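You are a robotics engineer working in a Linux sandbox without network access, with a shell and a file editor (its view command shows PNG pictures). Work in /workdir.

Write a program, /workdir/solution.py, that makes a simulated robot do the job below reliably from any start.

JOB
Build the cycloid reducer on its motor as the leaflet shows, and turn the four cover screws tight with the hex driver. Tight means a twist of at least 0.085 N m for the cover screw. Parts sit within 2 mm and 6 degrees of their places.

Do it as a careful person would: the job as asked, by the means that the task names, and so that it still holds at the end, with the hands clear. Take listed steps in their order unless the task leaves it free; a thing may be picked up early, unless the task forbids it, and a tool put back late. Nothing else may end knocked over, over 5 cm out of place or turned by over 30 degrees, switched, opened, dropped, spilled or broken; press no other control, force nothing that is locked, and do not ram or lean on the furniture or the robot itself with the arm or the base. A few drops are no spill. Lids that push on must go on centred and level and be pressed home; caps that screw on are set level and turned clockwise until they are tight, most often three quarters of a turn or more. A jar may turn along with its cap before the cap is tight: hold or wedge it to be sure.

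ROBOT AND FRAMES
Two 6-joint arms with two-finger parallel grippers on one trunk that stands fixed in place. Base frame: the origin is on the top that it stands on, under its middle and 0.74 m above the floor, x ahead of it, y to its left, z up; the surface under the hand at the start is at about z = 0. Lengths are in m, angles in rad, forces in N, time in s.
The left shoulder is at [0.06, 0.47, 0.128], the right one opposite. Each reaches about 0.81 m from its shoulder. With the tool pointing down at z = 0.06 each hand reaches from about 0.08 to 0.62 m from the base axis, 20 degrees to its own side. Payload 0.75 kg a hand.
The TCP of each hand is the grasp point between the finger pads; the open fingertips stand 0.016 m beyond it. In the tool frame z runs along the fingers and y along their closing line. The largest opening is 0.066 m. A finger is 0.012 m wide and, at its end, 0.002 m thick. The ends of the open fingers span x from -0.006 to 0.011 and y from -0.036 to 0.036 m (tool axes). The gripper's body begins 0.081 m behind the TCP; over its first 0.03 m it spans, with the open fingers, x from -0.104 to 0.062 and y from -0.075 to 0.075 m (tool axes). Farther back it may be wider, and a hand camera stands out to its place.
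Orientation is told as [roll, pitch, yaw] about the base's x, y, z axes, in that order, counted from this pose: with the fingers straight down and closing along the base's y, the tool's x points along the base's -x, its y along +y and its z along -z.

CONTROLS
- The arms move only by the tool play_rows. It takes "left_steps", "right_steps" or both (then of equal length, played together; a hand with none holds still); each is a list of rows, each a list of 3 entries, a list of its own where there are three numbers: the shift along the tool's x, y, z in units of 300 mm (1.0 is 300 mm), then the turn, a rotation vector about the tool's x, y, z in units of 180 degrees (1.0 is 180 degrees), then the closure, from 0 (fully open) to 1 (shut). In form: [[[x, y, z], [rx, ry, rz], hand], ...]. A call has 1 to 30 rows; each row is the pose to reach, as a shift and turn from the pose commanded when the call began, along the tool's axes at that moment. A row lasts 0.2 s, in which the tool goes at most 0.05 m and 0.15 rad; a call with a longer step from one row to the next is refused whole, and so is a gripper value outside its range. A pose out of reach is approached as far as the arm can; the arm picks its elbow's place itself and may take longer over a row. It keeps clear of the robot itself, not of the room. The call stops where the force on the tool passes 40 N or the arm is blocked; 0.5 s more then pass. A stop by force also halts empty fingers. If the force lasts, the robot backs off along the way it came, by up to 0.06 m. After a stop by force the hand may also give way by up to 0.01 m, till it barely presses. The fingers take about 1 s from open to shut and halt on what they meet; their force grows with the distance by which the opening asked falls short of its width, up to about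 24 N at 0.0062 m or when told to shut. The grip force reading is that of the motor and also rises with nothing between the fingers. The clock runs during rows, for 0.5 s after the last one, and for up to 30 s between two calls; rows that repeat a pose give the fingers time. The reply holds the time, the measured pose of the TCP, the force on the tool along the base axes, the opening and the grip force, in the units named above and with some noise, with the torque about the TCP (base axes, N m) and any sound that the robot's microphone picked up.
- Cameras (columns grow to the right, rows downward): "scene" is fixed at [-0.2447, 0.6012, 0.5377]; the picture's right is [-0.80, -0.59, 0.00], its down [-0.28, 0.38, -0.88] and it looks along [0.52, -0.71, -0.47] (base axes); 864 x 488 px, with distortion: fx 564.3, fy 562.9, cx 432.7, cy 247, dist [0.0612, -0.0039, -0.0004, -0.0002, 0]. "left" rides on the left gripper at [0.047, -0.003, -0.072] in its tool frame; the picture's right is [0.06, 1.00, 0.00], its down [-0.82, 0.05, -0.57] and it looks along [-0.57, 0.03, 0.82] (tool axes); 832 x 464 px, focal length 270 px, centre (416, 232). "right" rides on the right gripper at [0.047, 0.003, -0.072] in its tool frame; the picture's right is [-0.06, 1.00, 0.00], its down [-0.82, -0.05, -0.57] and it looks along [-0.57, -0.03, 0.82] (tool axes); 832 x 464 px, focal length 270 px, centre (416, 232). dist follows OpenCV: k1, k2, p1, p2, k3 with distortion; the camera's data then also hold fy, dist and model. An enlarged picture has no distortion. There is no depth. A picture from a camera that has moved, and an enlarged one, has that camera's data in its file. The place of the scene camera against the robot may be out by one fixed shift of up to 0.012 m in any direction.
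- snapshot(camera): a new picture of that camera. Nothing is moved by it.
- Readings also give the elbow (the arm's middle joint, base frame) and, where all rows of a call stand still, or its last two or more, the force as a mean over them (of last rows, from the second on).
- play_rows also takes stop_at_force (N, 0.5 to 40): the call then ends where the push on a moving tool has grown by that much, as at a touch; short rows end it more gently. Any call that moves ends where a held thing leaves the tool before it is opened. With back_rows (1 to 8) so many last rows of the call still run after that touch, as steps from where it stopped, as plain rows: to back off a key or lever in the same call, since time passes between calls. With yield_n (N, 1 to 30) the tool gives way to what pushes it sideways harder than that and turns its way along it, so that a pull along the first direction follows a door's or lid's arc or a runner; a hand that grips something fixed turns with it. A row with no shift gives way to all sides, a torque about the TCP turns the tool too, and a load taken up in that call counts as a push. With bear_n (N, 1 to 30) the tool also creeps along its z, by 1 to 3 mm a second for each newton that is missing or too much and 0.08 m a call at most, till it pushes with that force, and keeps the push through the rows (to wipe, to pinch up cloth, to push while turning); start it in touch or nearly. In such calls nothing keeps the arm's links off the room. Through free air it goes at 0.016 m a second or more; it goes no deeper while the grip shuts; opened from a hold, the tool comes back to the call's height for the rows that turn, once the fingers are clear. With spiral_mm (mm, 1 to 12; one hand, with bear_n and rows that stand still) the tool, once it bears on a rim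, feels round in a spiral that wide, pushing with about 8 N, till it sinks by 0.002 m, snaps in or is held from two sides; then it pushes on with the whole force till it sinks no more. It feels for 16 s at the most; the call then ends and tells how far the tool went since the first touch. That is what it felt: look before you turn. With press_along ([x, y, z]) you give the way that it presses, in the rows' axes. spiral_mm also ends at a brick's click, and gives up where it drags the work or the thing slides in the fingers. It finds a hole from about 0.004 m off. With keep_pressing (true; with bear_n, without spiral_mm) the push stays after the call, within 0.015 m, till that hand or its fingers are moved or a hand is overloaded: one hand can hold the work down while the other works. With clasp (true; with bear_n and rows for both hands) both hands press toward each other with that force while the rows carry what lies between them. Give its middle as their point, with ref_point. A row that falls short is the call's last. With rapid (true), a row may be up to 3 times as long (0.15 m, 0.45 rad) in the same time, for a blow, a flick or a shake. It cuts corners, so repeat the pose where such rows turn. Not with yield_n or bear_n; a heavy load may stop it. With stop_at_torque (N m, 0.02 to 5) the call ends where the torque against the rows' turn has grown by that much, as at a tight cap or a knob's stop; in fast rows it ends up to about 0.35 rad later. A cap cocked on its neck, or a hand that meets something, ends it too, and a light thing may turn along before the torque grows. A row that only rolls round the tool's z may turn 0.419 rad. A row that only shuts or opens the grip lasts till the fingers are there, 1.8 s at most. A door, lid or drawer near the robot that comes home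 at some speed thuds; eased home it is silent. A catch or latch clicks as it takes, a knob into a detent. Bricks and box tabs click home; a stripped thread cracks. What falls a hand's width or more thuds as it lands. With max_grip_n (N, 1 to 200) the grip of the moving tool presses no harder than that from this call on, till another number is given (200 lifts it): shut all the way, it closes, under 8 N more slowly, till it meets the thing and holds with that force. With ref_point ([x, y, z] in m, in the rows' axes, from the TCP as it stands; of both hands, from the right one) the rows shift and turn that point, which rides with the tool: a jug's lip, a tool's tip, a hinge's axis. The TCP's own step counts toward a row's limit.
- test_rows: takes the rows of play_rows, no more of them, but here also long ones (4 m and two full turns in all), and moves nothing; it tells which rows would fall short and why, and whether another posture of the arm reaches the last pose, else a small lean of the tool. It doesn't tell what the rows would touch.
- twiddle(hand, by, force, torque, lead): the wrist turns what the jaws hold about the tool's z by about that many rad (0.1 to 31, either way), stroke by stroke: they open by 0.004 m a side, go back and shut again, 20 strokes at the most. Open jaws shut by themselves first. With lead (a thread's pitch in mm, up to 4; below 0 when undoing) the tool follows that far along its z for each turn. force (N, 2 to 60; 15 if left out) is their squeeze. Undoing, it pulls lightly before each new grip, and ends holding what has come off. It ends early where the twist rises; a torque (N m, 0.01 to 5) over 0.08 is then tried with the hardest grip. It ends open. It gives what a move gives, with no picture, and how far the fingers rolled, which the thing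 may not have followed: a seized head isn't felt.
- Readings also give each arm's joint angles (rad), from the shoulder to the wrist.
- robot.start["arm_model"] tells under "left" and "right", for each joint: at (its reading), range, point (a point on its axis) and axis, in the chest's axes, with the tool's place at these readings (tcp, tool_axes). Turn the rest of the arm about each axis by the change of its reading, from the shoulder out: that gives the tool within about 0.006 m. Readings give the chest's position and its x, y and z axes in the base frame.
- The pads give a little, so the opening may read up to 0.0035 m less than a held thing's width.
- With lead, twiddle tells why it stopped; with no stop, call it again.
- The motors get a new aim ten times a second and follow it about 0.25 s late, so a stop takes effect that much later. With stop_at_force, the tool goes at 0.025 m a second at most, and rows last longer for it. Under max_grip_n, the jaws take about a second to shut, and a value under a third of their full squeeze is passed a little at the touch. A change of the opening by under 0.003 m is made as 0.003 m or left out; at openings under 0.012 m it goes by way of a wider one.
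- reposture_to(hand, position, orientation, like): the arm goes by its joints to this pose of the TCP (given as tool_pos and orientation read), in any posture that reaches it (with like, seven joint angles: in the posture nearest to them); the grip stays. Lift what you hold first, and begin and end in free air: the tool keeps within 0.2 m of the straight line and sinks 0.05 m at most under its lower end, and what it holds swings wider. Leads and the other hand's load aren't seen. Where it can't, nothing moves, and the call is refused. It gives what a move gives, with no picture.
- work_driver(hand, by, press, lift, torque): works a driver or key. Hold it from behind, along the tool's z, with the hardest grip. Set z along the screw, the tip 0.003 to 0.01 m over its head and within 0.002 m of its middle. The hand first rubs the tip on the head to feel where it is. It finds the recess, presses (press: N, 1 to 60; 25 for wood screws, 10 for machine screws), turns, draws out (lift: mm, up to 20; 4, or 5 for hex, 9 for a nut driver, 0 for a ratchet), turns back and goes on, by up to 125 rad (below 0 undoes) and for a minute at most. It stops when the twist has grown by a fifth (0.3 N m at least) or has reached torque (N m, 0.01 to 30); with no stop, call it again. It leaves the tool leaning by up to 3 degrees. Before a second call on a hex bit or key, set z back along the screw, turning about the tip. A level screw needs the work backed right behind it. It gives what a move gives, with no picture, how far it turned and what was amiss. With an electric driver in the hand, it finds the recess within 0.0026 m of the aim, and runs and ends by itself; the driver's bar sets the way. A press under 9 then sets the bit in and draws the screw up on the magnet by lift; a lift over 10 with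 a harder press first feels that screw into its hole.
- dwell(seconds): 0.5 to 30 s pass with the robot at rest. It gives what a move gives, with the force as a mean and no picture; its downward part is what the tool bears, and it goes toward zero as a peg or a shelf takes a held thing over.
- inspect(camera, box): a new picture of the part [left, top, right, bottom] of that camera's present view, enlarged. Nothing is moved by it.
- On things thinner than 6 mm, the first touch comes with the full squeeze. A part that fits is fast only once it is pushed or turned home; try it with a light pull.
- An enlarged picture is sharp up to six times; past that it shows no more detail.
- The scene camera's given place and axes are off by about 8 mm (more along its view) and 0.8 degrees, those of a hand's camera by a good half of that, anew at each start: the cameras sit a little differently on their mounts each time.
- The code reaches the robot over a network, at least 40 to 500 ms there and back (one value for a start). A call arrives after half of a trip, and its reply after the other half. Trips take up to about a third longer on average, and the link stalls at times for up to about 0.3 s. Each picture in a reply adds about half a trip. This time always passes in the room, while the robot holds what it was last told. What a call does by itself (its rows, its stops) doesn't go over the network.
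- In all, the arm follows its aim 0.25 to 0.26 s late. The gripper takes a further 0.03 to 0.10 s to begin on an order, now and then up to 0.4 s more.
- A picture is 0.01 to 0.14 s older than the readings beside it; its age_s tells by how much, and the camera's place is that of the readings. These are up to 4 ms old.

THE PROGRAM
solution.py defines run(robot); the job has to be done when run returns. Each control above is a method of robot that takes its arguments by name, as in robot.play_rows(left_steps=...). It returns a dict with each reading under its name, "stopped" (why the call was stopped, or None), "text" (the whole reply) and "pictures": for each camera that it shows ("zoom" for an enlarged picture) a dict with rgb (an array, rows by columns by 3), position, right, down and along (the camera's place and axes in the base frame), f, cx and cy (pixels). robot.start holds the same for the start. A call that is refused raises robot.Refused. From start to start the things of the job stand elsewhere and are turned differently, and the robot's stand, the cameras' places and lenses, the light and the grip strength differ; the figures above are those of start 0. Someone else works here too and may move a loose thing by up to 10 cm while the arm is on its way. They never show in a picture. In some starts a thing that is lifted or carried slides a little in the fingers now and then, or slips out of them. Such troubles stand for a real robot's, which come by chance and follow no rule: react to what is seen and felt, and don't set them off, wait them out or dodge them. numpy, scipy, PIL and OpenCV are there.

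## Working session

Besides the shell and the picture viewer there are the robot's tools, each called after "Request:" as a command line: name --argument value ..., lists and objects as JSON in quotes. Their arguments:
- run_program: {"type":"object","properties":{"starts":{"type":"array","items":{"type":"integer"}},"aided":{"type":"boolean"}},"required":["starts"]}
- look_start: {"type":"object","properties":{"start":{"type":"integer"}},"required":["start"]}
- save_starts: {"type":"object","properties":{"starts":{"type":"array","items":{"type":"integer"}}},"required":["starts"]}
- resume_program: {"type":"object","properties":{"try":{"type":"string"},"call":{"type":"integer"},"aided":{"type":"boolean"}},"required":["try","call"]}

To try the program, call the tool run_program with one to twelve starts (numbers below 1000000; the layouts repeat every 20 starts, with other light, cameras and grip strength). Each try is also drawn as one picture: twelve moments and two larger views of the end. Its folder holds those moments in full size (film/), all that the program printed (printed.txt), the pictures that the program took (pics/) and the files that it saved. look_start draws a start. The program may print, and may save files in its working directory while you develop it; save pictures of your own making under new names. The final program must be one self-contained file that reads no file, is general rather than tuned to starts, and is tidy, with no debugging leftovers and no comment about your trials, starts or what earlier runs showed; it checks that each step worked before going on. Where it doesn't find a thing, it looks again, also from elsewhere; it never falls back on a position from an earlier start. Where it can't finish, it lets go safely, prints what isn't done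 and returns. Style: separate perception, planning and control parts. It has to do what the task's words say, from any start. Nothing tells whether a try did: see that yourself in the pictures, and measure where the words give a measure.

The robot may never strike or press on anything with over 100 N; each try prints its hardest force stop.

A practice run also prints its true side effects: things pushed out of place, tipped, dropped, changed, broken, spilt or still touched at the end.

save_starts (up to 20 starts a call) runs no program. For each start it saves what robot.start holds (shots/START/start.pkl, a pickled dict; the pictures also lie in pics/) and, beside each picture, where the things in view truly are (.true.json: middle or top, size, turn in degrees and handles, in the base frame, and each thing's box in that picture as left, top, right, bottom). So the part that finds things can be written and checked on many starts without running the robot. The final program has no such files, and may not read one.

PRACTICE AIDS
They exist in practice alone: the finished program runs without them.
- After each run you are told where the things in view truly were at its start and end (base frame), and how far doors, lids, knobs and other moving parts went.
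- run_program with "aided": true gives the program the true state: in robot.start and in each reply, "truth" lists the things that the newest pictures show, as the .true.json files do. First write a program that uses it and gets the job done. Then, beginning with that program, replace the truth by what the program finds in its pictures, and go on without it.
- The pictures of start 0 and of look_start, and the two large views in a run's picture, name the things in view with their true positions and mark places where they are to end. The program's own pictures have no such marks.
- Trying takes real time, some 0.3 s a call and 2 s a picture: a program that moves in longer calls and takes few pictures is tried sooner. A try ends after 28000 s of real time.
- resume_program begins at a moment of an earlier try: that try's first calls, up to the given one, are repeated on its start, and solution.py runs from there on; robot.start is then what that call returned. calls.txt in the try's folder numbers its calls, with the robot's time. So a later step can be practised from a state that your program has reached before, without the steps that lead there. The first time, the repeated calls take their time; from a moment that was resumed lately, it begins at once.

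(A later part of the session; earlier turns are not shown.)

```bash
cd /workdir && cat src/c2_spot.py src/c3_fit.py
```

```text
# ======================================================================================
# Perception: the own fingers, and things on the bench by their colours
# ======================================================================================


def finger_outline(opening):
    """For each finger (mm, hand frame): outer root, outer tip, the two inner tips, inner root."""
    corners = np.array([[13.4, 12.9, -8.0], [8.6, 1.5, 17.0], [8.6, 0, 17.0], [-1.25, -0.1, 16.7], [-14.1, 3.5, -18.3]])
    return [(corners + (0, opening / 2 / MM, 0)) * (1, side, 1) for side in (-1, 1)]


def finger_shape(opening):
    shape = Shape(0.8)
    for outer_root, outer_tip, front, back, inner_root in finger_outline(opening):
        for a, b in ((outer_tip, outer_root), (front, back), (back, inner_root)):
            shape.path([a + 0.5 * unit(b - a), b - 0.5 * unit(b - a)])
    return shape


def block_fingers(view, hand, opening):
    for outer_root, outer_tip, front, back, inner_root in finger_outline(opening):
        knuckle = outer_tip + 1.75 * (outer_root - outer_tip)
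        root = back + 2.1 * (inner_root - back)
        outward = (0, math.copysign(250, root[1]), 0)
        for corners in ([knuckle, outer_tip, front, back, root], [knuckle, root, root + outward, knuckle + outward]):
            view.block(view.project(apply(hand, np.array(corners) * MM)), grow=view.f / 130)


def colour_masks(view):
    """Which pixels have which colour, judged against the bench's green."""
    tone = np.log(cv2.GaussianBlur(view.rgb.astype(np.float32), (0, 0), 0.8) + 8)
    red, blue, light = tone[..., 0] - tone[..., 1], tone[..., 2] - tone[..., 1], tone[..., 1]
    green = (np.abs(red + blue + 0.26) < 0.13) & (np.abs(red - blue) < 0.22) & (light > 4.3) & (view.blocked == 0)
    bench = [np.median(c[green]) for c in (red, blue, light)] if green.mean() > 0.02 else [-0.12, -0.12, 5.1]
    red, blue, light = red - bench[0], blue - bench[1], light - bench[2]
    hue, chroma = np.degrees(np.arctan2(blue, red)), np.hypot(red, blue)
    masks = {
        "bench": (red + blue < 0.13) & (chroma < 0.2) & (light > -0.9),
        "brass": (np.abs(hue + 73) < 18) & (chroma > 0.35),
        "orange": (np.abs(hue + 40) < 15) & (chroma > 0.5),
        "red": (np.abs(hue + 2) < 18) & (chroma > 0.6),
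        "ruddy": (np.abs(hue - 3) < 22) & (chroma > 0.35),
        "blue": (np.abs(hue - 138) < 25) & (chroma > 0.4),
        "black": (light < -0.85) & (chroma < 0.45),
        "dark": (light < -0.6) & (chroma < 0.5) & ~((red + blue < 0.1) & (light > -0.85)),
        "pale": (red + blue > 0.14) & (chroma < 0.4) & (light > -0.5),
    }
    masks.update(grey=~masks["bench"] & (chroma < 0.4), ground=masks["bench"] | masks["brass"], dull=~masks["pale"])
    masks["any"] = True
    return {name: (mask & (view.blocked == 0)).astype(np.float32) for name, mask in masks.items()}


def annulus(inner, outer):
    return lambda x, y: (np.hypot(x, y) >= inner) & (np.hypot(x, y) <= outer)


def oblong(low, high, half):
    return lambda x, y: (x >= low) & (x <= high) & (np.abs(y) <= half)


def frame(inside, outside):
    return lambda x, y: outside(x, y) & ~inside(x, y)


def cross(reach, half):
    return lambda x, y: annulus(25, reach)(x, y) & (np.abs(np.abs(x) - np.abs(y)) < half * math.sqrt(2))


def screw_patch(x, y):
    return oblong(-11, 5, 2.3)(x, y) | oblong(5, 10.5, 4.3)(x, y)


# kind: half its size and the grain (mm), the turns to try, the least score, and its patches,
# each with colour, height (mm), region and weight.
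PATTERNS = {
    "roller": (17, 1.0, [0], 0.3, [("brass", 16, annulus(4.0, 6.3), 1), ("bench", 8, annulus(12, 16), 1.5)]),
    "cam": (22, 1.5, [0], 0.35, [("red", 17, annulus(7, 11), 1), ("ground", 8, annulus(17, 21), 1)]),
    "disc": (50, 3.0, [0], 0.4, [("orange", 8, annulus(0, 38), 1), ("ground", 4, annulus(43, 49), 0.5)]),
    "flange": (46, 2.0, [0], 0.3, [("dark", 16, annulus(0, 28), 2), ("ground", 16, annulus(36, 45), 1)]),
    "bearing": (32, 1.5, [0], 0.4, [("grey", 12, annulus(13, 20), 1), ("ground", 6, annulus(26, 31), 1.5),
                                    ("bench", 6, annulus(0, 7), 0.3)]),
    "cover": (84, 3.0, np.arange(0, 90, 6), 0.5, [("blue", 5, cross(80, 8), 1), ("blue", 15, annulus(21, 26), 0.3)]),
    "screw": (20, 1.0, np.arange(0, 360, 15), 0.4,
              [("black", 4, screw_patch, 1), ("ground", 4, frame(oblong(-14, 14, 7), oblong(-18, 18, 11)), 2),
               ("ground", 4, frame(oblong(-11, 2, 4.2), oblong(-11, 2, 6.5)), 0.4)]),
    "driver": (26, 2.0, [0], 0.6, [("red", 128, annulus(8, 13), 1), ("ground", 128, annulus(20, 25), 0.15)]),
    "rack": (102, 2.0, np.arange(0, 180, 3), 0.5,
             [("brass", 16, oblong(-88, 88, 11), 1), ("bench", 8, frame(oblong(-93, 93, 15), oblong(-99, 99, 21)), 0.5)]),
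    "leaflet": (240, 5.0, np.arange(-30, 31, 2), 0.3,
                [("pale", 4, oblong(2, 14, 208), 1), ("bench", 0, oblong(-18, -4, 208), 0.5),
                 ("bench", 0, frame(oblong(0, 16, 220), oblong(0, 16, 238)), 1)]),
    "motor": (104, 4.0, np.arange(0, 90, 10), 0.4, [("pale", 60, oblong(-60, 60, 60), 1), ("dull", 60, annulus(92, 104), 2)]),
}


def bench_window(view, margin):
    """The least and the greatest x and y of the bench that the view shows from steeply enough."""
    eye = view.camera[:3, 3]
    border = view.on_level([(x, y) for x in (0, view.width) for y in (0, view.height)], 0.0)[:, :2]
    return (np.maximum(border.min(0) - margin, eye[:2] - 0.1 - 0.8 * eye[2]),
            np.minimum(border.max(0) + margin, eye[:2] + 0.1 + 0.8 * eye[2]))


def level_map(view, image, height, corner, grain, cells):
    """The image as it lies on a level plane; rows run along y and columns along x."""
    to_world = np.array([[grain, 0, corner[0]], [0, grain, corner[1]], [0, 0, height], [0, 0, 1]])
    lens = np.array([[view.f, 0, view.middle[0] - 0.5], [0, view.f, view.middle[1] - 0.5], [0, 0, 1]])
    to_image = lens @ inverse(view.camera)[:3] @ to_world
    flat = cv2.warpPerspective(image, to_image, cells, flags=cv2.INTER_LINEAR | cv2.WARP_INVERSE_MAP)
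    ahead = to_image[2, 0] * np.arange(cells[0]) + to_image[2, 1] * np.arange(cells[1])[:, None] + to_image[2, 2]
    return flat * (ahead > 0).astype(np.float32)


@functools.cache
def stencils(kind):
    """For each patch of a pattern, its kernels at all the turns."""
    half, grain, turns, _, patches = PATTERNS[kind]
    x, y = np.meshgrid(*[np.arange(-round(half / grain), round(half / grain) + 1) * grain] * 2)
    cos, sin = (f(np.radians(turns))[:, None, None] for f in (np.cos, np.sin))
    regions = [region(x * cos + y * sin, y * cos - x * sin) for _, _, region, _ in patches]
    return [(region / region.sum((1, 2), keepdims=True)).astype(np.float32) for region in regions]


def pattern_score(kind, maps, kernels):
    score = 1
    for layers, kernel, (_, _, _, weight) in zip(maps, kernels, PATTERNS[kind][4]):
        hits, shown = (cv2.filter2D(layer, -1, kernel, borderType=cv2.BORDER_CONSTANT) for layer in layers)
        score = score * np.maximum(hits / np.maximum(shown, 0.8), 0) ** weight
    return score


def spot(views, kind):
    """Places on the bench that look like this kind of thing in the views taken together, as (score, pose)."""
    half, grain, turns, least, patches = PATTERNS[kind]
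    size = round(half / grain)
    borders = np.vstack([bench_window(view, half * MM) for view in views])
    corner = borders.min(0)
    cells = tuple(np.maximum((borders.max(0) - corner) / (grain * MM), 4).astype(int).tolist())
    maps = []
    for colour, height, _, _ in patches:
        hits, shown = (sum(level_map(view, view.colours[name], height * MM, corner, grain * MM, cells) for view in views)
                       for name in (colour, "any"))
        maps.append([hits / np.maximum(shown, 1), np.minimum(shown, 1)])
    kernels = [kernel.mean(0) for kernel in stencils(kind)]
    rough = pattern_score(kind, maps, kernels)
    found = []
    for _ in range(12):
        row, column = np.unravel_index(rough.argmax(), rough.shape)
        if rough[row, column] < least * (0.4 if len(turns) > 1 else 1):
            break
        cv2.circle(rough, (int(column), int(row)), size, 0, -1)
        span = round(1.4 * size)
        top, left = max(0, row - span), max(0, column - span)
        near = [[layer[top:row + span, left:column + span] for layer in layers] for layers in maps]
        scores = np.array([pattern_score(kind, near, kernels) for kernels in zip(*stencils(kind))])
        turn, row, column = np.unravel_index(scores.argmax(), scores.shape)
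        place = pose([*(corner + np.array([left + column, top + row]) * grain * MM), 0], rot_z(turns[turn] * DEG))
        if scores.max() > least and all(norm(place[:2, 3] - other[:2, 3]) > 0.6 * half * MM for _, other in found):
            found.append((float(scores.max()), place))
    return sorted(found, key=lambda item: -item[0])


# ======================================================================================
# Perception: the exact pose of one thing in a close view
# ======================================================================================


def spans(width, step):
    """Values about zero, at most step apart, that cover this width."""
    return np.linspace(-width / 2, width / 2, 1 + 2 * math.ceil(width / 2 / step))


def fit_fingers(view, hand, opening):
    view.blocked[:] = 0
    guesses = [shifted(hand, depth * unit(hand[:3, 3] - view.camera[:3, 3])) for depth in spans(0.024, 0.004)]
    return locate(view, finger_shape(opening), guesses, 0.02, [0.006] * 3 + [0.009] * 3, 0.7 * MM, 4)


def fit_motor(view, shape, guess, reach, sweep):
    """The bare motor.  Only its pins tell its quarter turns apart, so these are compared once its outline is found."""
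    sight, spread, fits = unit(guess[:3, 3] - view.camera[:3, 3]), [0.02] * 3 + [0.1] * 3, []
    for turns in np.array_split(spans(sweep, 0.06), math.ceil(sweep / 1.6)):
        guesses = [shifted(guess, depth * sight) @ pose(rotation=rot_z(turn))
                   for turn in turns for depth in spans(0.8 * reach, 0.01)]
        fits.append(locate(view, shape, guesses, reach, spread, 1.5 * MM + reach / 80, 5))
    outline = max(fits, key=lambda fit: fit.share).pose
    if sweep > math.pi:
        fits += [fit_edges([view], shape, outline @ pose(rotation=rot_z(k * math.pi / 2)), spread) for k in range(4)]
    return max(fits, key=lambda fit: fit.share)


def fit_resting(view, kind, placement, reach, sweep=0.0):
    """A thing that rests near this pose, turned by up to half the sweep about the vertical."""
    middle = apply(placement, kind.middle)
    turns = sweep > 0 or (kind is not FLANGE and (kind.period > 0 or abs(placement[2, 2]) < 0.9))
    guesses = [turned(placement, middle, turn * UP) for turn in spans(sweep, 8 * DEG)]
    spread = [0.005, 0.005, 0.002, 0.005, 0.005, 0.1 if turns else 0.001]
    return locate(view, kind.shape_at(placement), guesses, reach, spread, kind.grain, frame=pose(middle))


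def fit_fallen(view, kind, placement, reach):
    """A thing that rests near this place in any of the ways that it can, or is caught over its seat."""
    if kind in (SCREW, BEARING) and placement[2, 3] > PLATE_HEIGHT and placement[2, 2] > 0.6:
        return fit_resting(view, kind, placement, reach)
    place, fits = np.array([*apply(placement, kind.middle)[:2], apply(placement, kind.points)[:, 2].min()]), []
    for tilt in kind.tilts:
        sweep = 2 * math.pi if 0.1 < tilt < 3.0 else kind.period
        fits.append(fit_resting(view, kind, kind.resting(place, heading(placement[:3, 0]), tilt), reach, sweep))
        if fits[-1].share > 0.75:
            break
    return max(fits, key=lambda fit: fit.share)


def pin_contrast(view, flange):
    """How much the hue changes across the outlines of the pins of a flange in this pose."""
    points, pixels, normals = visible_edges(view, FLANGE.shape, flange)
    inner, outer = view.sample(pixels + np.array([[[-1.5]], [[1.5]]]) * normals, 1.0)
    step = (outer - inner)[points[:, 2] < 0.016]
    return np.linalg.norm(step - 0.75 * step.mean(1, keepdims=True), axis=1).sum() / (len(step) + 5)


def tip_contrast(view, screw):
    """How clearly (0 to 1) the tip of a screw in this pose stands out."""
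    points, pixels, normals = visible_edges(view, held_screw_shape(), screw)
    tip = points[:, 2] < 0.7 * MM
    if not tip.any():
        return 0.0
    inner, outer = view.sample(pixels[tip] + np.array([[[-2]], [[2]]]) * normals[tip], 1.0)
    return np.minimum(np.linalg.norm(outer - inner, axis=1) / 40, 1).sum() / (tip.sum() + 3)


def fit_held_screw(view, hand, held, play):
    """Its head alone hardly shows how a screw leans, so the fit with the clearest tip is taken."""
    view.blocked[:], pads = 0, hand @ pose(PAD)
    spread = [0.002, 0.0007, 0.002, 0.025, 0.06, 0.025]
    fits = [locate(view, held_screw_shape(), [turned(hand @ held, pads[:3, 3], turn * hand[:3, 1])], 0.003 * play, spread,
                   0.3 * MM, 2, pads) for turn in spans(0.4 * play, 0.05)]
    swings = [angle_between(fit.pose[:3, 2], (hand @ held)[:3, 2]) / (0.2 * play) for fit in fits]
    merits = [fit.share * tip_contrast(view, fit.pose) * math.exp(-swing ** 2) for fit, swing in zip(fits, swings)]
    return fits[np.argmax(merits)]


def handle_overlap(view):
    """A function that tells how well (0 to 1) the driver's handle, in a pose, covers the red patch in this view."""
    size = view.width // 3, view.height // 3
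    red, blocked = (cv2.resize(mask, size, interpolation=cv2.INTER_AREA) for mask in (view.colours["ruddy"], view.blocked))
    _, labels, patches, _ = cv2.connectedComponentsWithStats(np.uint8(red > 0.5))
    red = labels == np.argmax(np.r_[0, patches[1:, cv2.CC_STAT_AREA]])

    def overlap(placement):
        pixels = view.project(apply(placement, HANDLE_RINGS * MM)) * size / (view.width, view.height) - 0.5
        pixels, cover = np.clip(16 * pixels, -1e5, 1e5).astype(np.int32), np.zeros_like(blocked)
        for rings in (pixels[:2], pixels[1:]):
            cv2.fillConvexPoly(cover, cv2.convexHull(rings.reshape(-1, 2)), 1, shift=4)
        cover = cover > blocked
        return np.count_nonzero(cover & red) / max(np.count_nonzero(cover | red), 1)
    return overlap


def fit_held_driver(view, hand, held):
    """The driver where it was in the fingers, unless its red handle shows that it has slid or swung from there."""
    overlap, pads = handle_overlap(view), hand @ pose(HANDLE_PAD)
    spread = np.array([0.001, 0.0005, 0.001, 0.025, 0.04, 0.025])

    def slid(by):
        return pads @ twist_pose(np.r_[by, 0] * spread) @ inverse(pads) @ hand @ held

    fits = [fit_edges([view], DRIVER.shape, hand @ held, spread, np.geomspace(1.5, 0.3, 7), pads),
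            locate(view, DRIVER.shape, [hand @ held], 0.003, spread, DRIVER.grain, frame=pads)]
    if overlap(fits[0].pose) < 0.95 or fits[0].share < 0.55:
        for swing in (0, -6, 6):
            corners = np.r_[0, 0, 0, 0, swing] + np.vstack([np.zeros(5), np.diag([5, 1, 5, 1, 3])])
            rough = minimize(lambda by: -overlap(slid(by)), corners[0], method="Nelder-Mead",
                             options={"initial_simplex": corners, "xatol": 0.1, "fatol": 0.001})
            fits.append(locate(view, DRIVER.shape, [slid(rough.x)], 0.002, 2 * spread, DRIVER.grain, frame=pads))
    fit = fits[np.argmax([fit.share + 3 * overlap(fit.pose) + 0.01 * (fit is fits[0]) for fit in fits])]
    return fit if overlap(fit.pose) > 0.85 else Fit(fit.pose)


def fit_held(view, kind, hand, held, play=1.0):
    """A thing between the fingers: it can slide along them and turn about their closing line."""
    if kind is DRIVER:
        return fit_held_driver(view, hand, held)
    if kind is SCREW:
        return fit_held_screw(view, hand, held, play)
    pads = hand @ pose(PAD)
    guesses = [shifted(turned(hand @ held, pads[:3, 3], turn * hand[:3, 1]), depth * hand[:3, 2])
               for turn in spans(0.3 * (play - 1), 0.08) for depth in spans(0.008 * (play - 1), 0.004)]
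    spread = [0.002, 0.0007, 0.002, 0.025, 0.06, 0.025]
    fit = locate(view, kind.shape, guesses, 0.003 * play, spread, kind.grain, frame=pads)
    if kind is FLANGE:
        fit.pose = max((fit.pose @ pose(rotation=rot_z(turn)) for turn in spans(24 * DEG, 0.4 * DEG)),
                       key=lambda placement: pin_contrast(view, placement))
    return fit


def fit_assembly(view, shape, motor):
    return locate(view, shape, [motor], 0.003, [0.002, 0.002, 0.002, 0.01, 0.01, 0.01], keep=2)


def fit_seated(view, kind, seat, heights, play=0.0004):
    """A thing that is on its seat's axis, within play, but perhaps not down."""
    shape = kind.shape_at(seat)
    spread, frame = [play, play, 0.003, 0.02, 0.02, 0.08 if kind.period else 0.001], shifted(seat, kind.middle)
    return max((fit_edges([view], shape, shifted(seat, height * UP), spread, (1.4, 1.0, 0.7, 0.5, 0.35, 0.3), frame)
                for height in heights), key=lambda fit: fit.share)


def fit_placed(view, kind, seat, highest):
    """A part that was let go over its seat.  A screw or the bearing may have caught there at a slant."""
    heights = np.arange(0, highest + 0.005, 0.002)
    fit = fit_seated(view, kind, seat, heights[:-1])
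    if fit.share > 0.7 or kind not in (SCREW, BEARING):
        return fit
    leans, reach = ((0.08, 0.17, 0.26, 0.35), 0.001) if kind is SCREW else (np.arange(0.1, 0.9, 0.15), 0.005)
    guesses = [turned(shifted(seat, height * UP), apply(seat, height * UP), lean * level(way))
               for height in (heights[-6:] if kind is SCREW else heights[-11::2]) for lean in leans for way in np.arange(12) * 30 * DEG]
    askew = locate(view, kind.shape_at(seat), guesses, reach, [reach, reach, 0.002, 0.06, 0.06, 0.001], kind.grain, 8)
    return askew if askew.share > fit.share + 0.1 else fit


def fit_hole(view, mouth, reach):
    """The mouth of a hole in the cover or in the driver's stand, which is within reach of this point."""
    return locate(view, Shape(0.3, 0.5).ring(3.35, 0), [pose(mouth)], reach, [0.003, 0.003, 0.0002] + [0.002] * 3,
                  0.3 * MM, level=True)


def cam_twist(view, seat):
    """By how much the cam is turned from this pose, going by where its red ends at the flat of its bore."""
    across, along = np.meshgrid(np.arange(-8.8, -5.6, 0.02) * MM, np.linspace(-2.8, 2.8, 15) * MM)
    colours = view.sample(view.project(apply(seat, np.dstack([across, along, np.full(along.shape, CAM.height)]))))
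    fall = gaussian_filter1d(colours[..., 0] - colours[..., 1], 4, order=1)
    return -math.atan(theilslopes(across[0, fall.argmin(1)], along[:, 0])[0])


def fit_socket(view, screw):
    """How the socket is turned in a screw that has this pose."""
    spread, frame = [0.0001] * 3 + [0.002, 0.002, 0.1], screw @ pose(SCREW.height * UP)
    return max((fit_edges([view], socket_shape(), screw @ pose(rotation=rot_z(turn)), spread, (0.3, 0.2, 0.15, 0.12), frame)
                for turn in np.arange(8) * 7.5 * DEG), key=lambda fit: fit.share)
```

```bash
cd /workdir && cat src/e1_plan.py src/e2_scene.py
```

```text
# ======================================================================================
# Planning: keeping clear of things
# ======================================================================================


@functools.lru_cache(64)
def hand_spheres(opening):
    """Spheres (x, y, z, radius; hand frame) that fill the gripper at this opening."""
    spheres = []
    for z in (17, 13, 8, 2, -5, -13, -22, -32, -43, -55, -68):
        back, front, inner, outer = (np.interp(-z, (-17, 8, 50, 81), edge) for edge in (
            (-1.5, -10.5, -25, -25), (8.6, 13.4, 22, 25), (0, 2.5, 5, 5), (1.8, 12.9, 32, 30)))
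        spheres += [(x, side * (opening / 2 / MM + y), z, 0 if z > -10 else 3)
                    for x in np.linspace(back, front, 3) for y in (inner, outer) for side in (-1, 1)]
    spheres += [(x, y, -98, 22) for x in (-4, 24) for y in (-60, -30, 0, 30, 60)]
    spheres += [(47, 0, -92, 17), (-80, 0, -125, 35), (-42, 0, -112, 22), (0, 0, -140, 38), (0, 0, -200, 45)]
    return np.array(spheres) * MM


class Obstacles:
    """The bench top and a set of slabs."""

    def __init__(self, slabs):
        self.middles = np.array([middle for middle, _, _ in slabs])
        self.halves = np.array([half for _, half, _ in slabs])
        self.radii = np.array([radius for _, _, radius in slabs])

    def distances(self, points, chosen=slice(None)):
        """From each chosen slab (rows) to each point (columns)."""
        middles = self.middles[chosen]
        beyond = np.abs((points - middles[:, None, :3, 3]) @ middles[:, :3, :3]) - self.halves[chosen, None]
        x, y, up = np.moveaxis(beyond, 2, 0)
        out = np.hypot(np.maximum(x, 0), np.maximum(y, 0)) + np.minimum(np.maximum(x, y), 0) - self.radii[chosen, None]
        return np.hypot(np.maximum(out, 0), np.maximum(up, 0)) + np.minimum(np.maximum(out, up), 0)

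    def gaps(self, points, radii=0.0, bench=True):
        """How much room each of these spheres has, counted up to 0.05 m."""
        middle = points.mean(0)
        near = self.distances(middle[None])[:, 0] < (np.linalg.norm(points - middle, axis=1) + radii).max() + 0.05
        room = self.distances(points, near).min(0, initial=1.0)
        return np.minimum((np.minimum(room, points[:, 2]) if bench else room) - radii, 0.05)

    def hides(self, point, eye):
        return self.distances(point + np.linspace(0, 1, 60)[:, None] ** 2 * (eye - point)).min() < 0

    def above(self, point):
        """The first place over this point that is clear of the slabs."""
        line = point + np.arange(1, 60)[:, None] * MM * UP
        return line[np.argmax(self.distances(line).min(0) > 0.5 * MM)]

    def support(self, place):
        """The top of the low block that lies under this place, or else the bench."""
        tops = self.middles[:, 2, 3] + self.halves[:, 2]
        under = [top for k, top in enumerate(tops) if top < 0.07 and self.halves[k, 0] > 0
                 and self.distances(np.array([[*place[:2], top - MM]]), [k])[0, 0] < 0]
        return np.array([*place[:2], max(under, default=0.0)])

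    def hand_gaps(self, hand, opening):
        spheres = hand_spheres(round(opening, 3))
        return self.gaps(apply(hand, spheres[:, :3]), spheres[:, 3])

    def arm_gap(self, chain, angles, opening, load=None):
        """The least room of the arm, its hand and the points (hand frame) of what that holds."""
        hand, joints, _ = chain.true_frames(angles)
        forearm = joints[2] + np.linspace(0, 0.85, 6)[:, None] * (joints[3] - joints[2])
        gap = min(self.hand_gaps(hand, opening).min(), self.gaps(forearm, 0.04).min())
        return gap if load is None else min(gap, self.gaps(apply(hand, load)).min())


def strain(chain, angles):
    """0 for an easy posture, growing toward the joints' ends and the singular postures; inf beyond."""
    if angles is None:
        return math.inf
    room = np.r_[angles - chain.LOW, chain.HIGH - angles, angles[4] - 0.15, [angles[2] - chain.BEND - 0.22] * 2]
    return math.inf if room.min() < 0.08 else float(np.sum(np.maximum(1 - room / 0.5, 0) ** 2))


def row_steps(chain, start, goal, shift=0.04, turn=0.12):
    """The joint angles on the straight way from start to goal, at most this shift and turn apart."""
    hands = [chain.hand(start + share * (goal - start)) for share in np.linspace(0, 1, 7)]
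    steps = [difference(a, b) for a, b in zip(hands, hands[1:])]
    count = max(1, math.ceil(6 * max(max(norm(step[:3]) / shift, norm(step[3:]) / turn) for step in steps)))
    return [start + (k + 1) / count * (goal - start) for k in range(count)]


def raised(chain, angles, lift):
    """The posture with the hand lifted, and drawn in toward the shoulder as far as that takes."""
    hand = shifted(chain.hand(angles), lift * UP)
    inward = unit((chain.shoulder - hand[:3, 3]) * (1, 1, 0))
    for pull in np.arange(0, 0.2, 0.01):
        higher = chain.angles(shifted(hand, pull * inward))
        if strain(chain, higher) < math.inf and np.abs(higher - angles).max() < 1.5:
            return higher
    return angles


def plan_route(obstacles, chain, start, goal, opening, load=None):
    """Corners (joint angles) of a clear way from start to goal, or None."""
    ends = [(chain.hand(end)[:3, 3], obstacles.arm_gap(chain, end, opening, load)) for end in (start, goal)]

    @functools.cache
    def shortfall(a, b):
        worst = 0.0
        for angles in row_steps(chain, np.array(a), np.array(b), 0.012, 0.07):
            place = chain.hand(angles)[:3, 3]
            wanted = min([0.022] + [0.8 * gap - 0.001 + 0.25 * norm(place - end) for end, gap in ends])
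            worst = max(worst, wanted - obstacles.arm_gap(chain, angles, opening, load))
            if worst > 0.015:
                break
        return worst

    def length(corners):
        return sum(norm((np.array(b) - a) * (3, 3, 2, 0.7, 1, 0.5)) for a, b in zip(corners, corners[1:]))

    lifts = (0, 0.03, 0.07, 0.12, 0.18)
    firsts, lasts = ({tuple(raised(chain, end, lift) if lift else end) for lift in lifts} for end in (start, goal))
    middles = [[]] + [[tuple(np.r_[base, -0.35, 1.6, 0, 1.6, (start[5] + goal[5]) / 2])]
                      for base in (start[0], goal[0], (start[0] + goal[0]) / 2, 0.5)]
    routes = sorted(([tuple(start), first, *middle, last, tuple(goal)]
                     for first in firsts for last in lasts for middle in middles), key=length)
    for allowed in (0.0, 0.007, 0.014):
        for corners in routes:
            legs = [(a, b) for a, b in zip(corners, corners[1:]) if a != b]
            if all(shortfall(a, b) <= allowed for a, b in legs):
                return [np.array(b) for _, b in legs]
    return None


# ======================================================================================
# Planning: what stands where
# ======================================================================================

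MOTOR_SLABS = ([slab(-60, -49, 2, (84, 64)), slab(-49, 0, 8, (55, 55)), slab(0, 16, 5), slab(0, 27, 3)]
               + [slab(0, 21, 3, at=at) for at in PINS] + [slab(0, 29, 9, at=at) for at in POSTS])
RACK_SLABS = [slab(0, 16, 0, (80, 12)), slab(0, 4, 0, (91, 12))]
STAND_SLABS = [slab(0, 45, 0, (18, 18)), slab(0, 4, 0, (31, 18))]
LEAFLET_SLABS = [(pose([0.094, 0, 0.121], rot_y(28.5 * DEG)), np.array([0.025, 0.218, 0.154]), 0.0),
                 slab(0, 120, 0, (60, 218), (135, 0))]
UNKNOWN_SLABS = [slab(0, 150, 0, (400, 600), (400, 0)), slab(0, 280, 0, (140, 600), (700, 0))]
ROBOT_SLABS = ([slab(0, 44, 50), slab(0, 102, 36), (pose([-0.093, 0, 0.4], rot_y(-0.3)), np.array([0, 0, 0.33]), 0.02)]
               + [slab(0, high, radius, at=(60, y)) for high, radius in ((24, 110), (104, 86), (155, 54)) for y in (-470, 470)])


STAND_DEPTH = 0.041
COVER_TOP = 0.0327
TIGHT_HEIGHT = COVER_TOP - 0.016
CAM_SEAT = pose([0.003, 0, 0])


class Seat:
    """A part's place in the motor's frame.  It may first meet something at entry above there,
    and the fingers have to bring it to within slack.  It is looked at from rise above."""

    def __init__(self, kind, placement, entry, slack=0.0025):
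        self.kind, self.pose, self.entry, self.slack = kind, placement, entry, slack
        self.rise = entry + (0.024 if kind is SCREW else 0.018)


def placed(slabs, placement):
    return [(placement @ middle, half, radius) for middle, half, radius in slabs]


class Thing:
    """A part or the driver; doubts counts how often it was not found at its pose."""

    def __init__(self, kind, placement, seated=False):
        self.kind, self.pose, self.seated, self.tight, self.doubts = kind, placement, seated, False, 0

    @property
    def middle(self):
        return apply(self.pose, self.kind.middle)

    @property
    def top(self):
        return apply(self.pose, self.kind.height * UP)

    @property
    def on_motor(self):
        return self.middle[2] > PLATE_HEIGHT


class Scene:
    """The fixtures, by name, and the loose and the fitted things."""

    SLABS = {"motor": MOTOR_SLABS, "rack": RACK_SLABS, "stand": STAND_SLABS, "leaflet": LEAFLET_SLABS,
             "unknown": UNKNOWN_SLABS}

    def __init__(self):
        self.fixtures, self.things, self.tool = {"unknown": pose()}, [], None

    def seated(self, kind):
        return [thing for thing in self.things if thing.kind is kind and thing.seated]

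    def loose(self, kind):
        return [thing for thing in self.things if thing.kind is kind and not thing.seated]

    def obstacles(self, without=None, things=True):
        slabs = list(ROBOT_SLABS)
        for name, placement in self.fixtures.items():
            slabs += placed(self.SLABS[name], placement)
        for thing in self.things if things else ():
            if thing is not without:
                slabs += placed(thing.kind.slabs, thing.pose)
        return Obstacles(slabs)

    def next_seat(self, kind):
        count = len(self.seated(kind))
        if kind is ROLLER:
            return Seat(kind, pose([*PINS[count] * MM, 0]), 0.021)
        if kind is CAM:
            return Seat(kind, CAM_SEAT, 0.027)
        if kind is DISC:
            return Seat(kind, CAM_SEAT @ pose(rotation=rot_z(30 * DEG)), 0.021)
        if kind is FLANGE:
            return Seat(kind, pose(0.0005 * UP, rot_z(30 * DEG)), 0.021)
        if kind is BEARING:
            return Seat(kind, pose(0.022 * UP), 0.029, 0.031)
        if kind is COVER:
            return Seat(kind, pose(0.026 * UP), 0.025, 0.0015)
        return Seat(kind, pose([*POSTS[count] * MM, 0.023]), 0.010)

    def assembly(self):
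        """The shape of the motor with what has been fitted to it, screws apart."""
        shape = motor_shape()
        for thing in self.things:
            if thing.seated and thing.kind not in (SCREW, DRIVER):
                shape.add(thing.kind.shape, inverse(self.fixtures["motor"]) @ thing.pose)
        return shape

    def find_fixtures(self, views):
        """Takes the rack, the leaflet and the driver in its stand from views of the bench; True if all were seen."""
        names = ["rack", "leaflet"]
        found = {name: spot(views, name) for name in [*names, "driver"]}
        if not all(found.values()):
            return False
        self.fixtures.pop("unknown", None)
        self.fixtures.update({name: found[name][0][1] for name in names})
        place = found["driver"][0][1][:3, 3]
        self.fixtures["stand"] = pose(place, self.fixtures["rack"][:3, :3])
        self.tool = Thing(DRIVER, pose(place + 0.004 * UP), seated=True)
        self.things = [self.tool]
        return True

    def find_parts(self, views):
        """Replaces the loose parts by those that the views show: taken together, or if need be one by one."""
        self.things = [thing for thing in self.things if thing.seated or (thing.on_motor and thing.doubts < 2)]
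        for groups in ([views], [[view] for view in views]):
            cover = self.obstacles()
            for kind in PARTS:
                if self.missing(kind) and (len(groups) == 1 or not self.loose(kind)):
                    hits = [(*hit, group) for group in groups for hit in spot(group, kind.name)]
                    for _, found, group in sorted(hits, key=lambda hit: -hit[0]):
                        self.admit(kind, found, group, cover)

    def missing(self, kind):
        return kind.count - sum(thing.kind is kind for thing in self.things)

    def admit(self, kind, found, views, cover):
        """Adds a part that was spotted in these views, unless it is known or they can't see that place."""
        point = found[:3, 3] + 0.007 * UP
        eyes = [view.camera[:3, 3] for view in views if view.shows(view.project(point))[0]]
        known = any(norm((thing.middle - point)[:2]) < kind.size for thing in self.loose(kind))
        if kind is ROLLER:  # the rack and the stand have its colour
            brass = Obstacles(placed(RACK_SLABS, self.fixtures["rack"]) + placed(STAND_SLABS, self.fixtures["stand"]))
            known |= brass.distances(found[None, :3, 3] + 0.002 * UP).min() < 0.004
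        if self.missing(kind) and not known and not all(cover.hides(point, eye) for eye in eyes):
            place = self.obstacles(things=False).support(point)
            self.things.append(Thing(kind, kind.resting(place, heading(found[:3, 0]), kind.tilts[0])))
```

```bash
cd /workdir && cat src/e3_grasp.py src/e4_drive.py
```

```text
# ======================================================================================
# Planning: views and grasps
# ======================================================================================

TIP_CORNERS = np.array([[8.6, 0, 17.0], [-1.25, 0, 16.7]]) * MM
FULL_OPENING = 0.066
PLAY = 0.009
HOVER = 0.035

Grasp = collections.namedtuple("Grasp", "hand width cost")
Plan = collections.namedtuple("Plan", "cost arm grasp target", defaults=(math.inf, None, None, None))


class Aim:
    """How far from where it was seen a hole is to be sought, judged by the tries so far.

    reach is how far off the hole's middle a try is still likely to go in.
    """

    STEP = 0.2 * MM
    SHIFTS = np.moveaxis(np.mgrid[-20:21, -20:21, :1][..., 0], 0, 2) * STEP

    def __init__(self, reach):
        self.reach, self.belief = reach, self.near(0 * UP, 0.8 * MM)

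    def near(self, shift, width):
        return np.exp(-0.5 * (np.linalg.norm((self.SHIFTS - shift)[..., :2], axis=2) / width) ** 2)

    @property
    def shift(self):
        return self.SHIFTS.reshape(-1, 3)[gaussian_filter(self.belief, (self.reach + 0.2 * MM) / self.STEP).argmax()]

    def learn(self, shift, entered):
        chance = 0.8 * self.near(shift, self.reach)
        belief = self.belief * (chance + 0.01 if entered else 1 - chance)
        self.belief = gaussian_filter(belief / belief.sum(), 0.7)


def vantage(chain, mount, point, rotation, distance, off_axis=14 * DEG):
    """The joint angles at which the camera sees the point from this distance, clear of the fingers."""
    sight = mount[:3, 3] + distance * np.array([-math.sin(off_axis), 0, math.cos(off_axis)])
    return chain.reach(pose(point - rotation @ sight, rotation))


def survey_postures(chain, aside):
    """Postures from which one arm's camera covers its half of the bench, moved outward by aside."""
    postures = []
    for x, y, yaw, pitch in ((0.16, 0.22, 0, 0.42), (0.22, 0.22, 0, 0.2), (0.3, 0.22, 0, 0.05), (0.37, 0.22, 0, -0.12),
                             (0.42, 0.22, 0, -0.3), (0.27, 0.16, -1.1, -0.15)):
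        options = (chain.reach(pose([x, (y + aside) * chain.outward, 0.32], hand_rotation(yaw * chain.outward, pitch - less)))
                   for less in (0, 0.08, 0.16, 0.24, 0.32))
        postures += [angles for angles in options if strain(chain, angles) < math.inf][:1]
    return postures


def choose_vantage(obstacles, arm, point, distance, pitches, setbacks):
    """An easy posture from which the arm has a free view of the point, or None."""
    options = []
    for rank, pitch in enumerate(pitches):
        for yaw in YAWS:
            angles = vantage(arm.chain, arm.mount, point, hand_rotation(yaw, pitch), distance)
            if strain(arm.chain, angles) < math.inf:
                cost = strain(arm.chain, angles) + setback_cost(setbacks, arm, arm.chain.true_hand(angles))
                options.append((cost + 0.1 * rank + 0.1 * abs(angles[5]), angles))
    for _, angles in sorted(options, key=lambda option: option[0]):
        eye = apply(arm.chain.true_hand(angles), arm.mount[:3, 3])
        if obstacles.arm_gap(arm.chain, angles, FULL_OPENING) > 0.02 and not obstacles.hides(point, eye):
            return angles
    return None


def tips_below_pad(rotation):
    return ((PAD - TIP_CORNERS) @ rotation.T)[:, 2].max()


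def upright_grasp(kind, yaw, pitch):
    """The hand in the frame of a standing part."""
    rotation = hand_rotation(yaw, pitch)
    return pose((kind.floor + tips_below_pad(rotation)) * UP - rotation @ PAD, rotation)


def grasps(kind, placement, rough):
    """The ways to take a part that rests in this pose.  Rough ones do for moving it but not for fitting it."""
    axis = placement[:3, 2]
    if axis[2] > 0.6:
        in_view = {FLANGE: [-24, -30, -36, -46], SCREW: [0, -12, -24, 46, 52]}
        pitches = np.array(in_view[kind] if kind in in_view and not rough else [0, -12, 12, -24, 24, -36, 36, -46]) * DEG
        yaws = [yaw for yaw in YAWS if abs(placement[2, :3] @ level(yaw + math.pi / 2)) < 0.12]
        return [Grasp(upright_grasp(kind, yaw, pitch), kind.width, 0.8 * abs(pitch)) for pitch in pitches for yaw in yaws]
    floor = apply(placement, kind.points)[:, 2].min()
    ways = [(180, -40, 0, 0.0), (180, -32, 0, 0.4), (180, -46, 0, 0.3), (0, 32, 0, 1.2)]
    if kind is SCREW:
        ways = [(180, -32, 0, 0.0), (180, -26, 0, 0.3), (180, -38, 0, 0.5)]
    if rough:
        skews = ((0, 0), (90, 0.7), (25, 1), (-25, 1), (45, 2), (-45, 2), (68, 2), (-68, 2))
        ways += [(skew + flip, pitch, aside, cost + 0.5 * abs(pitch) * DEG + 0.6 * abs(aside)) for skew, cost in skews
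                 for flip in (0, 180) for pitch in (0, -15, 15, -30, 30, -42) for aside in (0, -2.5, 2.5)]
    found = []
    for yaw, pitch, aside, cost in ways:
        rotation, lengthwise = hand_rotation(heading(axis) + yaw * DEG, pitch * DEG), math.sin(yaw * DEG) ** 2
        centre = apply(placement, kind.hold * UP + lengthwise * (kind.middle - kind.hold * UP))
        pad = np.array([*centre[:2], max(centre[2], floor + 0.3 * MM + tips_below_pad(rotation))])
        pad += (aside * MM - (pad[2] - centre[2]) * math.tan(pitch * DEG)) * level(heading(axis) + yaw * DEG)
        width = kind.width + lengthwise * (kind.height - kind.width)
        found.append(Grasp(inverse(placement) @ pose(pad - rotation @ PAD, rotation), width, cost))
    return sorted(found, key=lambda grasp: grasp.cost)


def approach_cost(obstacles, chain, hand, opening, rise):
    """How awkward it is to come straight down to this pose from rise above it; inf where it can't be done."""
    cost, postures = 0.0, []
    for lift in (rise, 0, rise / 2):
        postures.append(chain.reach(shifted(hand, lift * UP)))
        cost = max(cost, strain(chain, postures[-1]))
        if cost == math.inf or np.abs(postures[0] - postures[-1]).max() > 0.8:
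            return math.inf
    depth = -hand_spheres(round(opening, 3))[:, 2]
    wanted, spare = np.interp(depth, (-0.017, 0.0, 0.08), (0.001, 0.003, 0.007)), math.inf
    for lift in (0.0012, 0.012, rise):
        spare = min(spare, (obstacles.hand_gaps(shifted(hand, lift * UP), opening) / wanted).min())
        if spare < 0.3:
            return math.inf
    if obstacles.arm_gap(chain, postures[0], opening) < 0.001:
        return math.inf
    return cost + 1.5 * max(0.0, 1.5 - spare) ** 2 + 0.1 * abs(postures[1][3])


class Planner:
    """Chooses arm, grasp and target for moving one thing.  setbacks are (arm, hand pose) that went wrong."""

    def __init__(self, scene, arms, thing, setbacks):
        self.scene, self.arms, self.thing, self.kind, self.setbacks = scene, arms, thing, thing.kind, setbacks
        self.obstacles, self.known = scene.obstacles(thing), {}

    def cost(self, arm, hand, width, rise):
        key = arm.side, width, rise, (hand.round(4) + 0.0).tobytes()
            self.known[key] = approach_cost(self.obstacles, arm.chain, hand, width + PLAY, rise)
            if self.known[key] < math.inf:
                self.known[key] += setback_cost(self.setbacks, arm, hand)

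    def best_target(self, arm, grasp, targets, rise, start, bound=math.inf):
        """targets are (extra cost, pose), the cheapest first; start is the posture that the arm comes from."""
        best = Plan(bound)
        for extra, target in targets:
            if extra >= best.cost:
                break
            cost = extra + self.cost(arm, target @ grasp.hand, grasp.width, rise)
            if cost < best.cost:
                cost += 0.05 * norm(arm.chain.reach(target @ grasp.hand) - start)
                best = min(best, Plan(cost, arm, grasp, target), key=lambda plan: plan.cost)
        return best

    def transfer(self, placement, targets, rise, rough=False, bound=math.inf):
        """The cheapest way from this pose to one of the targets in one grasp; no arm if none is under the bound."""
        best = Plan(bound)
        for grasp in grasps(self.kind, placement, rough):
            if grasp.cost + targets[0][0] >= best.cost:
                break
            for arm in self.arms:
                hand = placement @ grasp.hand
                cost = grasp.cost + self.cost(arm, hand, grasp.width, HOVER)
                if cost < best.cost:
                    plan = self.best_target(arm, grasp, targets, rise, arm.chain.reach(hand), best.cost - cost)
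                    best = plan._replace(cost=plan.cost + cost) if plan.arm else best
        return best

    def free_places(self):
        """Places on the bench with room all round, the roomiest first."""
        grid = np.array([(x, y, 0) for x in np.arange(0.1, 0.5, 0.01) for y in np.arange(-0.4, 0.41, 0.01)])
        room = np.minimum(*(self.obstacles.distances(grid + (0, 0, z)).min(0) + z / 2 for z in (0.002, 0.05)))
        merit = np.minimum(room - self.kind.size, 0.06) - 0.05 * np.linalg.norm(grid - (0.25, 0, 0), axis=1)
        places = []
        while len(places) < 14 and merit.max() > 0.004:
            places.append(grid[merit.argmax()])
            merit[np.linalg.norm(grid - places[-1], axis=1) < 0.07] = -1
        return places

    def bench_poses(self, tilt, spin):
        """Poses on the free places, at this tilt and turned by spin about the thing's own axis."""
        return [self.kind.resting(place, yaw, tilt) @ pose(rotation=rot_z(spin))
                for place in self.free_places() for yaw in YAWS[::2]]

    def resting_poses(self):
        """Poses on the free places that differ from the present one by a turn about the vertical alone."""
        tilt = min(self.kind.tilts, key=lambda tilt: abs(math.cos(tilt) - self.thing.pose[2, 2]))
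        return self.bench_poses(tilt, -heading(-self.thing.pose[2]) if 0.1 < tilt < 3.0 else 0.0)

    def relay(self, targets, rise, bound):
        """The cheapest way to a place on the bench from where the thing can go on to one of the targets."""
        stops = [(self.transfer(stop, targets, rise, bound=bound).cost, stop) for stop in self.resting_poses()]
        stops = sorted((stop for stop in stops if stop[0] < bound), key=lambda stop: stop[0])
        return self.transfer(self.thing.pose, stops, HOVER, True, bound) if stops else Plan()

    def targets(self, seat):
        return [(0.0, seat @ turn) for turn in self.kind.turns()]

    def direct(self, seat, rise):
        return self.transfer(self.thing.pose, self.targets(seat), rise)

    def plan(self, seat, rise):
        """A plan, and whether it ends at the seat."""
        direct = self.direct(seat, rise)
        relay = self.relay(self.targets(seat), rise, min(direct.cost, 12) - 1) if direct.cost > 1.8 else Plan()
        return (relay, False) if relay.arm else (direct, True)

    def put_away(self, arm):
        """Where on the bench this arm can leave the thing that it holds: the driver as flat as the hand allows."""
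        grasp = Grasp(inverse(arm.held), arm.opening, 0.0)
        if self.kind is DRIVER:
            stops = [(0.3 * slope, stop) for slope in range(0, 40, 6)
                     for stop in self.bench_poses((90 - slope) * DEG, -heading(grasp.hand[:3, 2]))]
        else:
            stops = [(0.0, stop) for stop in self.resting_poses()]
        return self.best_target(arm, grasp, stops, HOVER, arm.angles)

    def press(self, targets, opening):
        """How to bring the open fingertips level with its top, on either side; targets are (extra cost, its pose)."""
        plans = []
        for pitch in np.array([0, -10, -20]) * DEG:
            rotation = hand_rotation(0, pitch)
            hand = pose(self.kind.height * UP - rotation @ TIP_CORNERS.mean(0), rotation)
            for arm in self.arms:
                costs = [(extra + approach_cost(self.obstacles, arm.chain, target @ hand, opening, 0.06), target)
                         for extra, target in targets]
                cost, target = min(costs, key=lambda pair: pair[0])
                cost += 3 * abs(pitch) + norm(arm.chain.shoulder - target[:3, 3])
                cost += setback_cost(self.setbacks, arm, target @ hand)
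                plans.append(Plan(cost, arm, Grasp(hand, opening, 0.0), target) if cost < math.inf else Plan())
        return min(plans, key=lambda plan: plan.cost)


def setback_cost(setbacks, arm, hand):
    return sum(2.5 * math.exp(-norm(difference(hand, other) / np.repeat((0.06, 0.6), 3)) ** 2)
               for culprit, other in setbacks if culprit is arm)


# ======================================================================================
# Planning: the driver's grasp and its strokes
# ======================================================================================

SIXTH = 60 * DEG


def driver_grasp(yaw, lean):
    """The hand in the driver's frame, on two flats of the handle, with the camera on the lower side."""
    rotation = hand_rotation(yaw, -lean)
    return pose(DRIVER.hold * UP - rotation @ HANDLE_PAD, rotation)


def straightened(held, straight, share):
    """The driver's pose in the hand, swung part of the way back to a former direction about the fingers' hold."""
    return turned(held, HANDLE_PAD, share * rot_vector(turn_onto(held[:3, 2], straight[:3, 2])))


def stroke_span(obstacles, chain, held, head):
    """The least and the greatest yaw of the widest stroke that the arm can make on this screw head, or None."""
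    yaws = np.arange(120) * 6 * DEG
    postures = []
    for yaw in yaws[:60]:
        low, high = (chain.reach(pose(head + lift * UP, rot_z(yaw)) @ inverse(held)) for lift in (-0.004, 0.016))
        easy = max(strain(chain, low), strain(chain, high)) < 1.5
        postures.append(low if easy and obstacles.arm_gap(chain, low, DRIVER.width) > 0.012 else None)
    best, first = (0.0, 0.0), 0
    for k, (before, here) in enumerate(zip(postures * 2, (postures * 2)[1:]), 1):
        if before is None or here is None or np.abs(here - before).max() > 0.3:
            first = k
        best = max(best, (yaws[first], yaws[k]), key=lambda span: span[1] - span[0])
    sixths = min(int((best[1] - best[0] - 14 * DEG) // SIXTH), 4)
    return tuple(sum(best) / 2 + way * (sixths * SIXTH + 5 * DEG) / 2 for way in (-1, 1)) if sixths > 0 else None


def plan_driver(obstacles, arms, placement, heads, setbacks):
    """The arm and grasp that serve the first of these screw heads, and the others as well as may be."""
    best = Plan()
    for arm in arms:
        for lean in np.array([15, 24, 30, 35, 39]) * DEG:
            hands = [driver_grasp(k * SIXTH, lean) for k in range(6)]
            costs = [approach_cost(obstacles, arm.chain, placement @ hand, DRIVER.width + PLAY, 0.07)
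                     + setback_cost(setbacks, arm, placement @ hand) for hand in hands]
            if min(costs) < math.inf:
                hand = hands[np.argmin(costs)]
                strokes = [stroke_span(obstacles, arm.chain, inverse(hand), head) for head in heads]
                cost = min(costs) + sum(2 * (1 + lean) / (span[1] - span[0]) if span else 4 for span in strokes)
                if strokes[0] and cost < best.cost:
                    best = Plan(cost, arm, Grasp(hand, DRIVER.width, 0.0))
    return best
```

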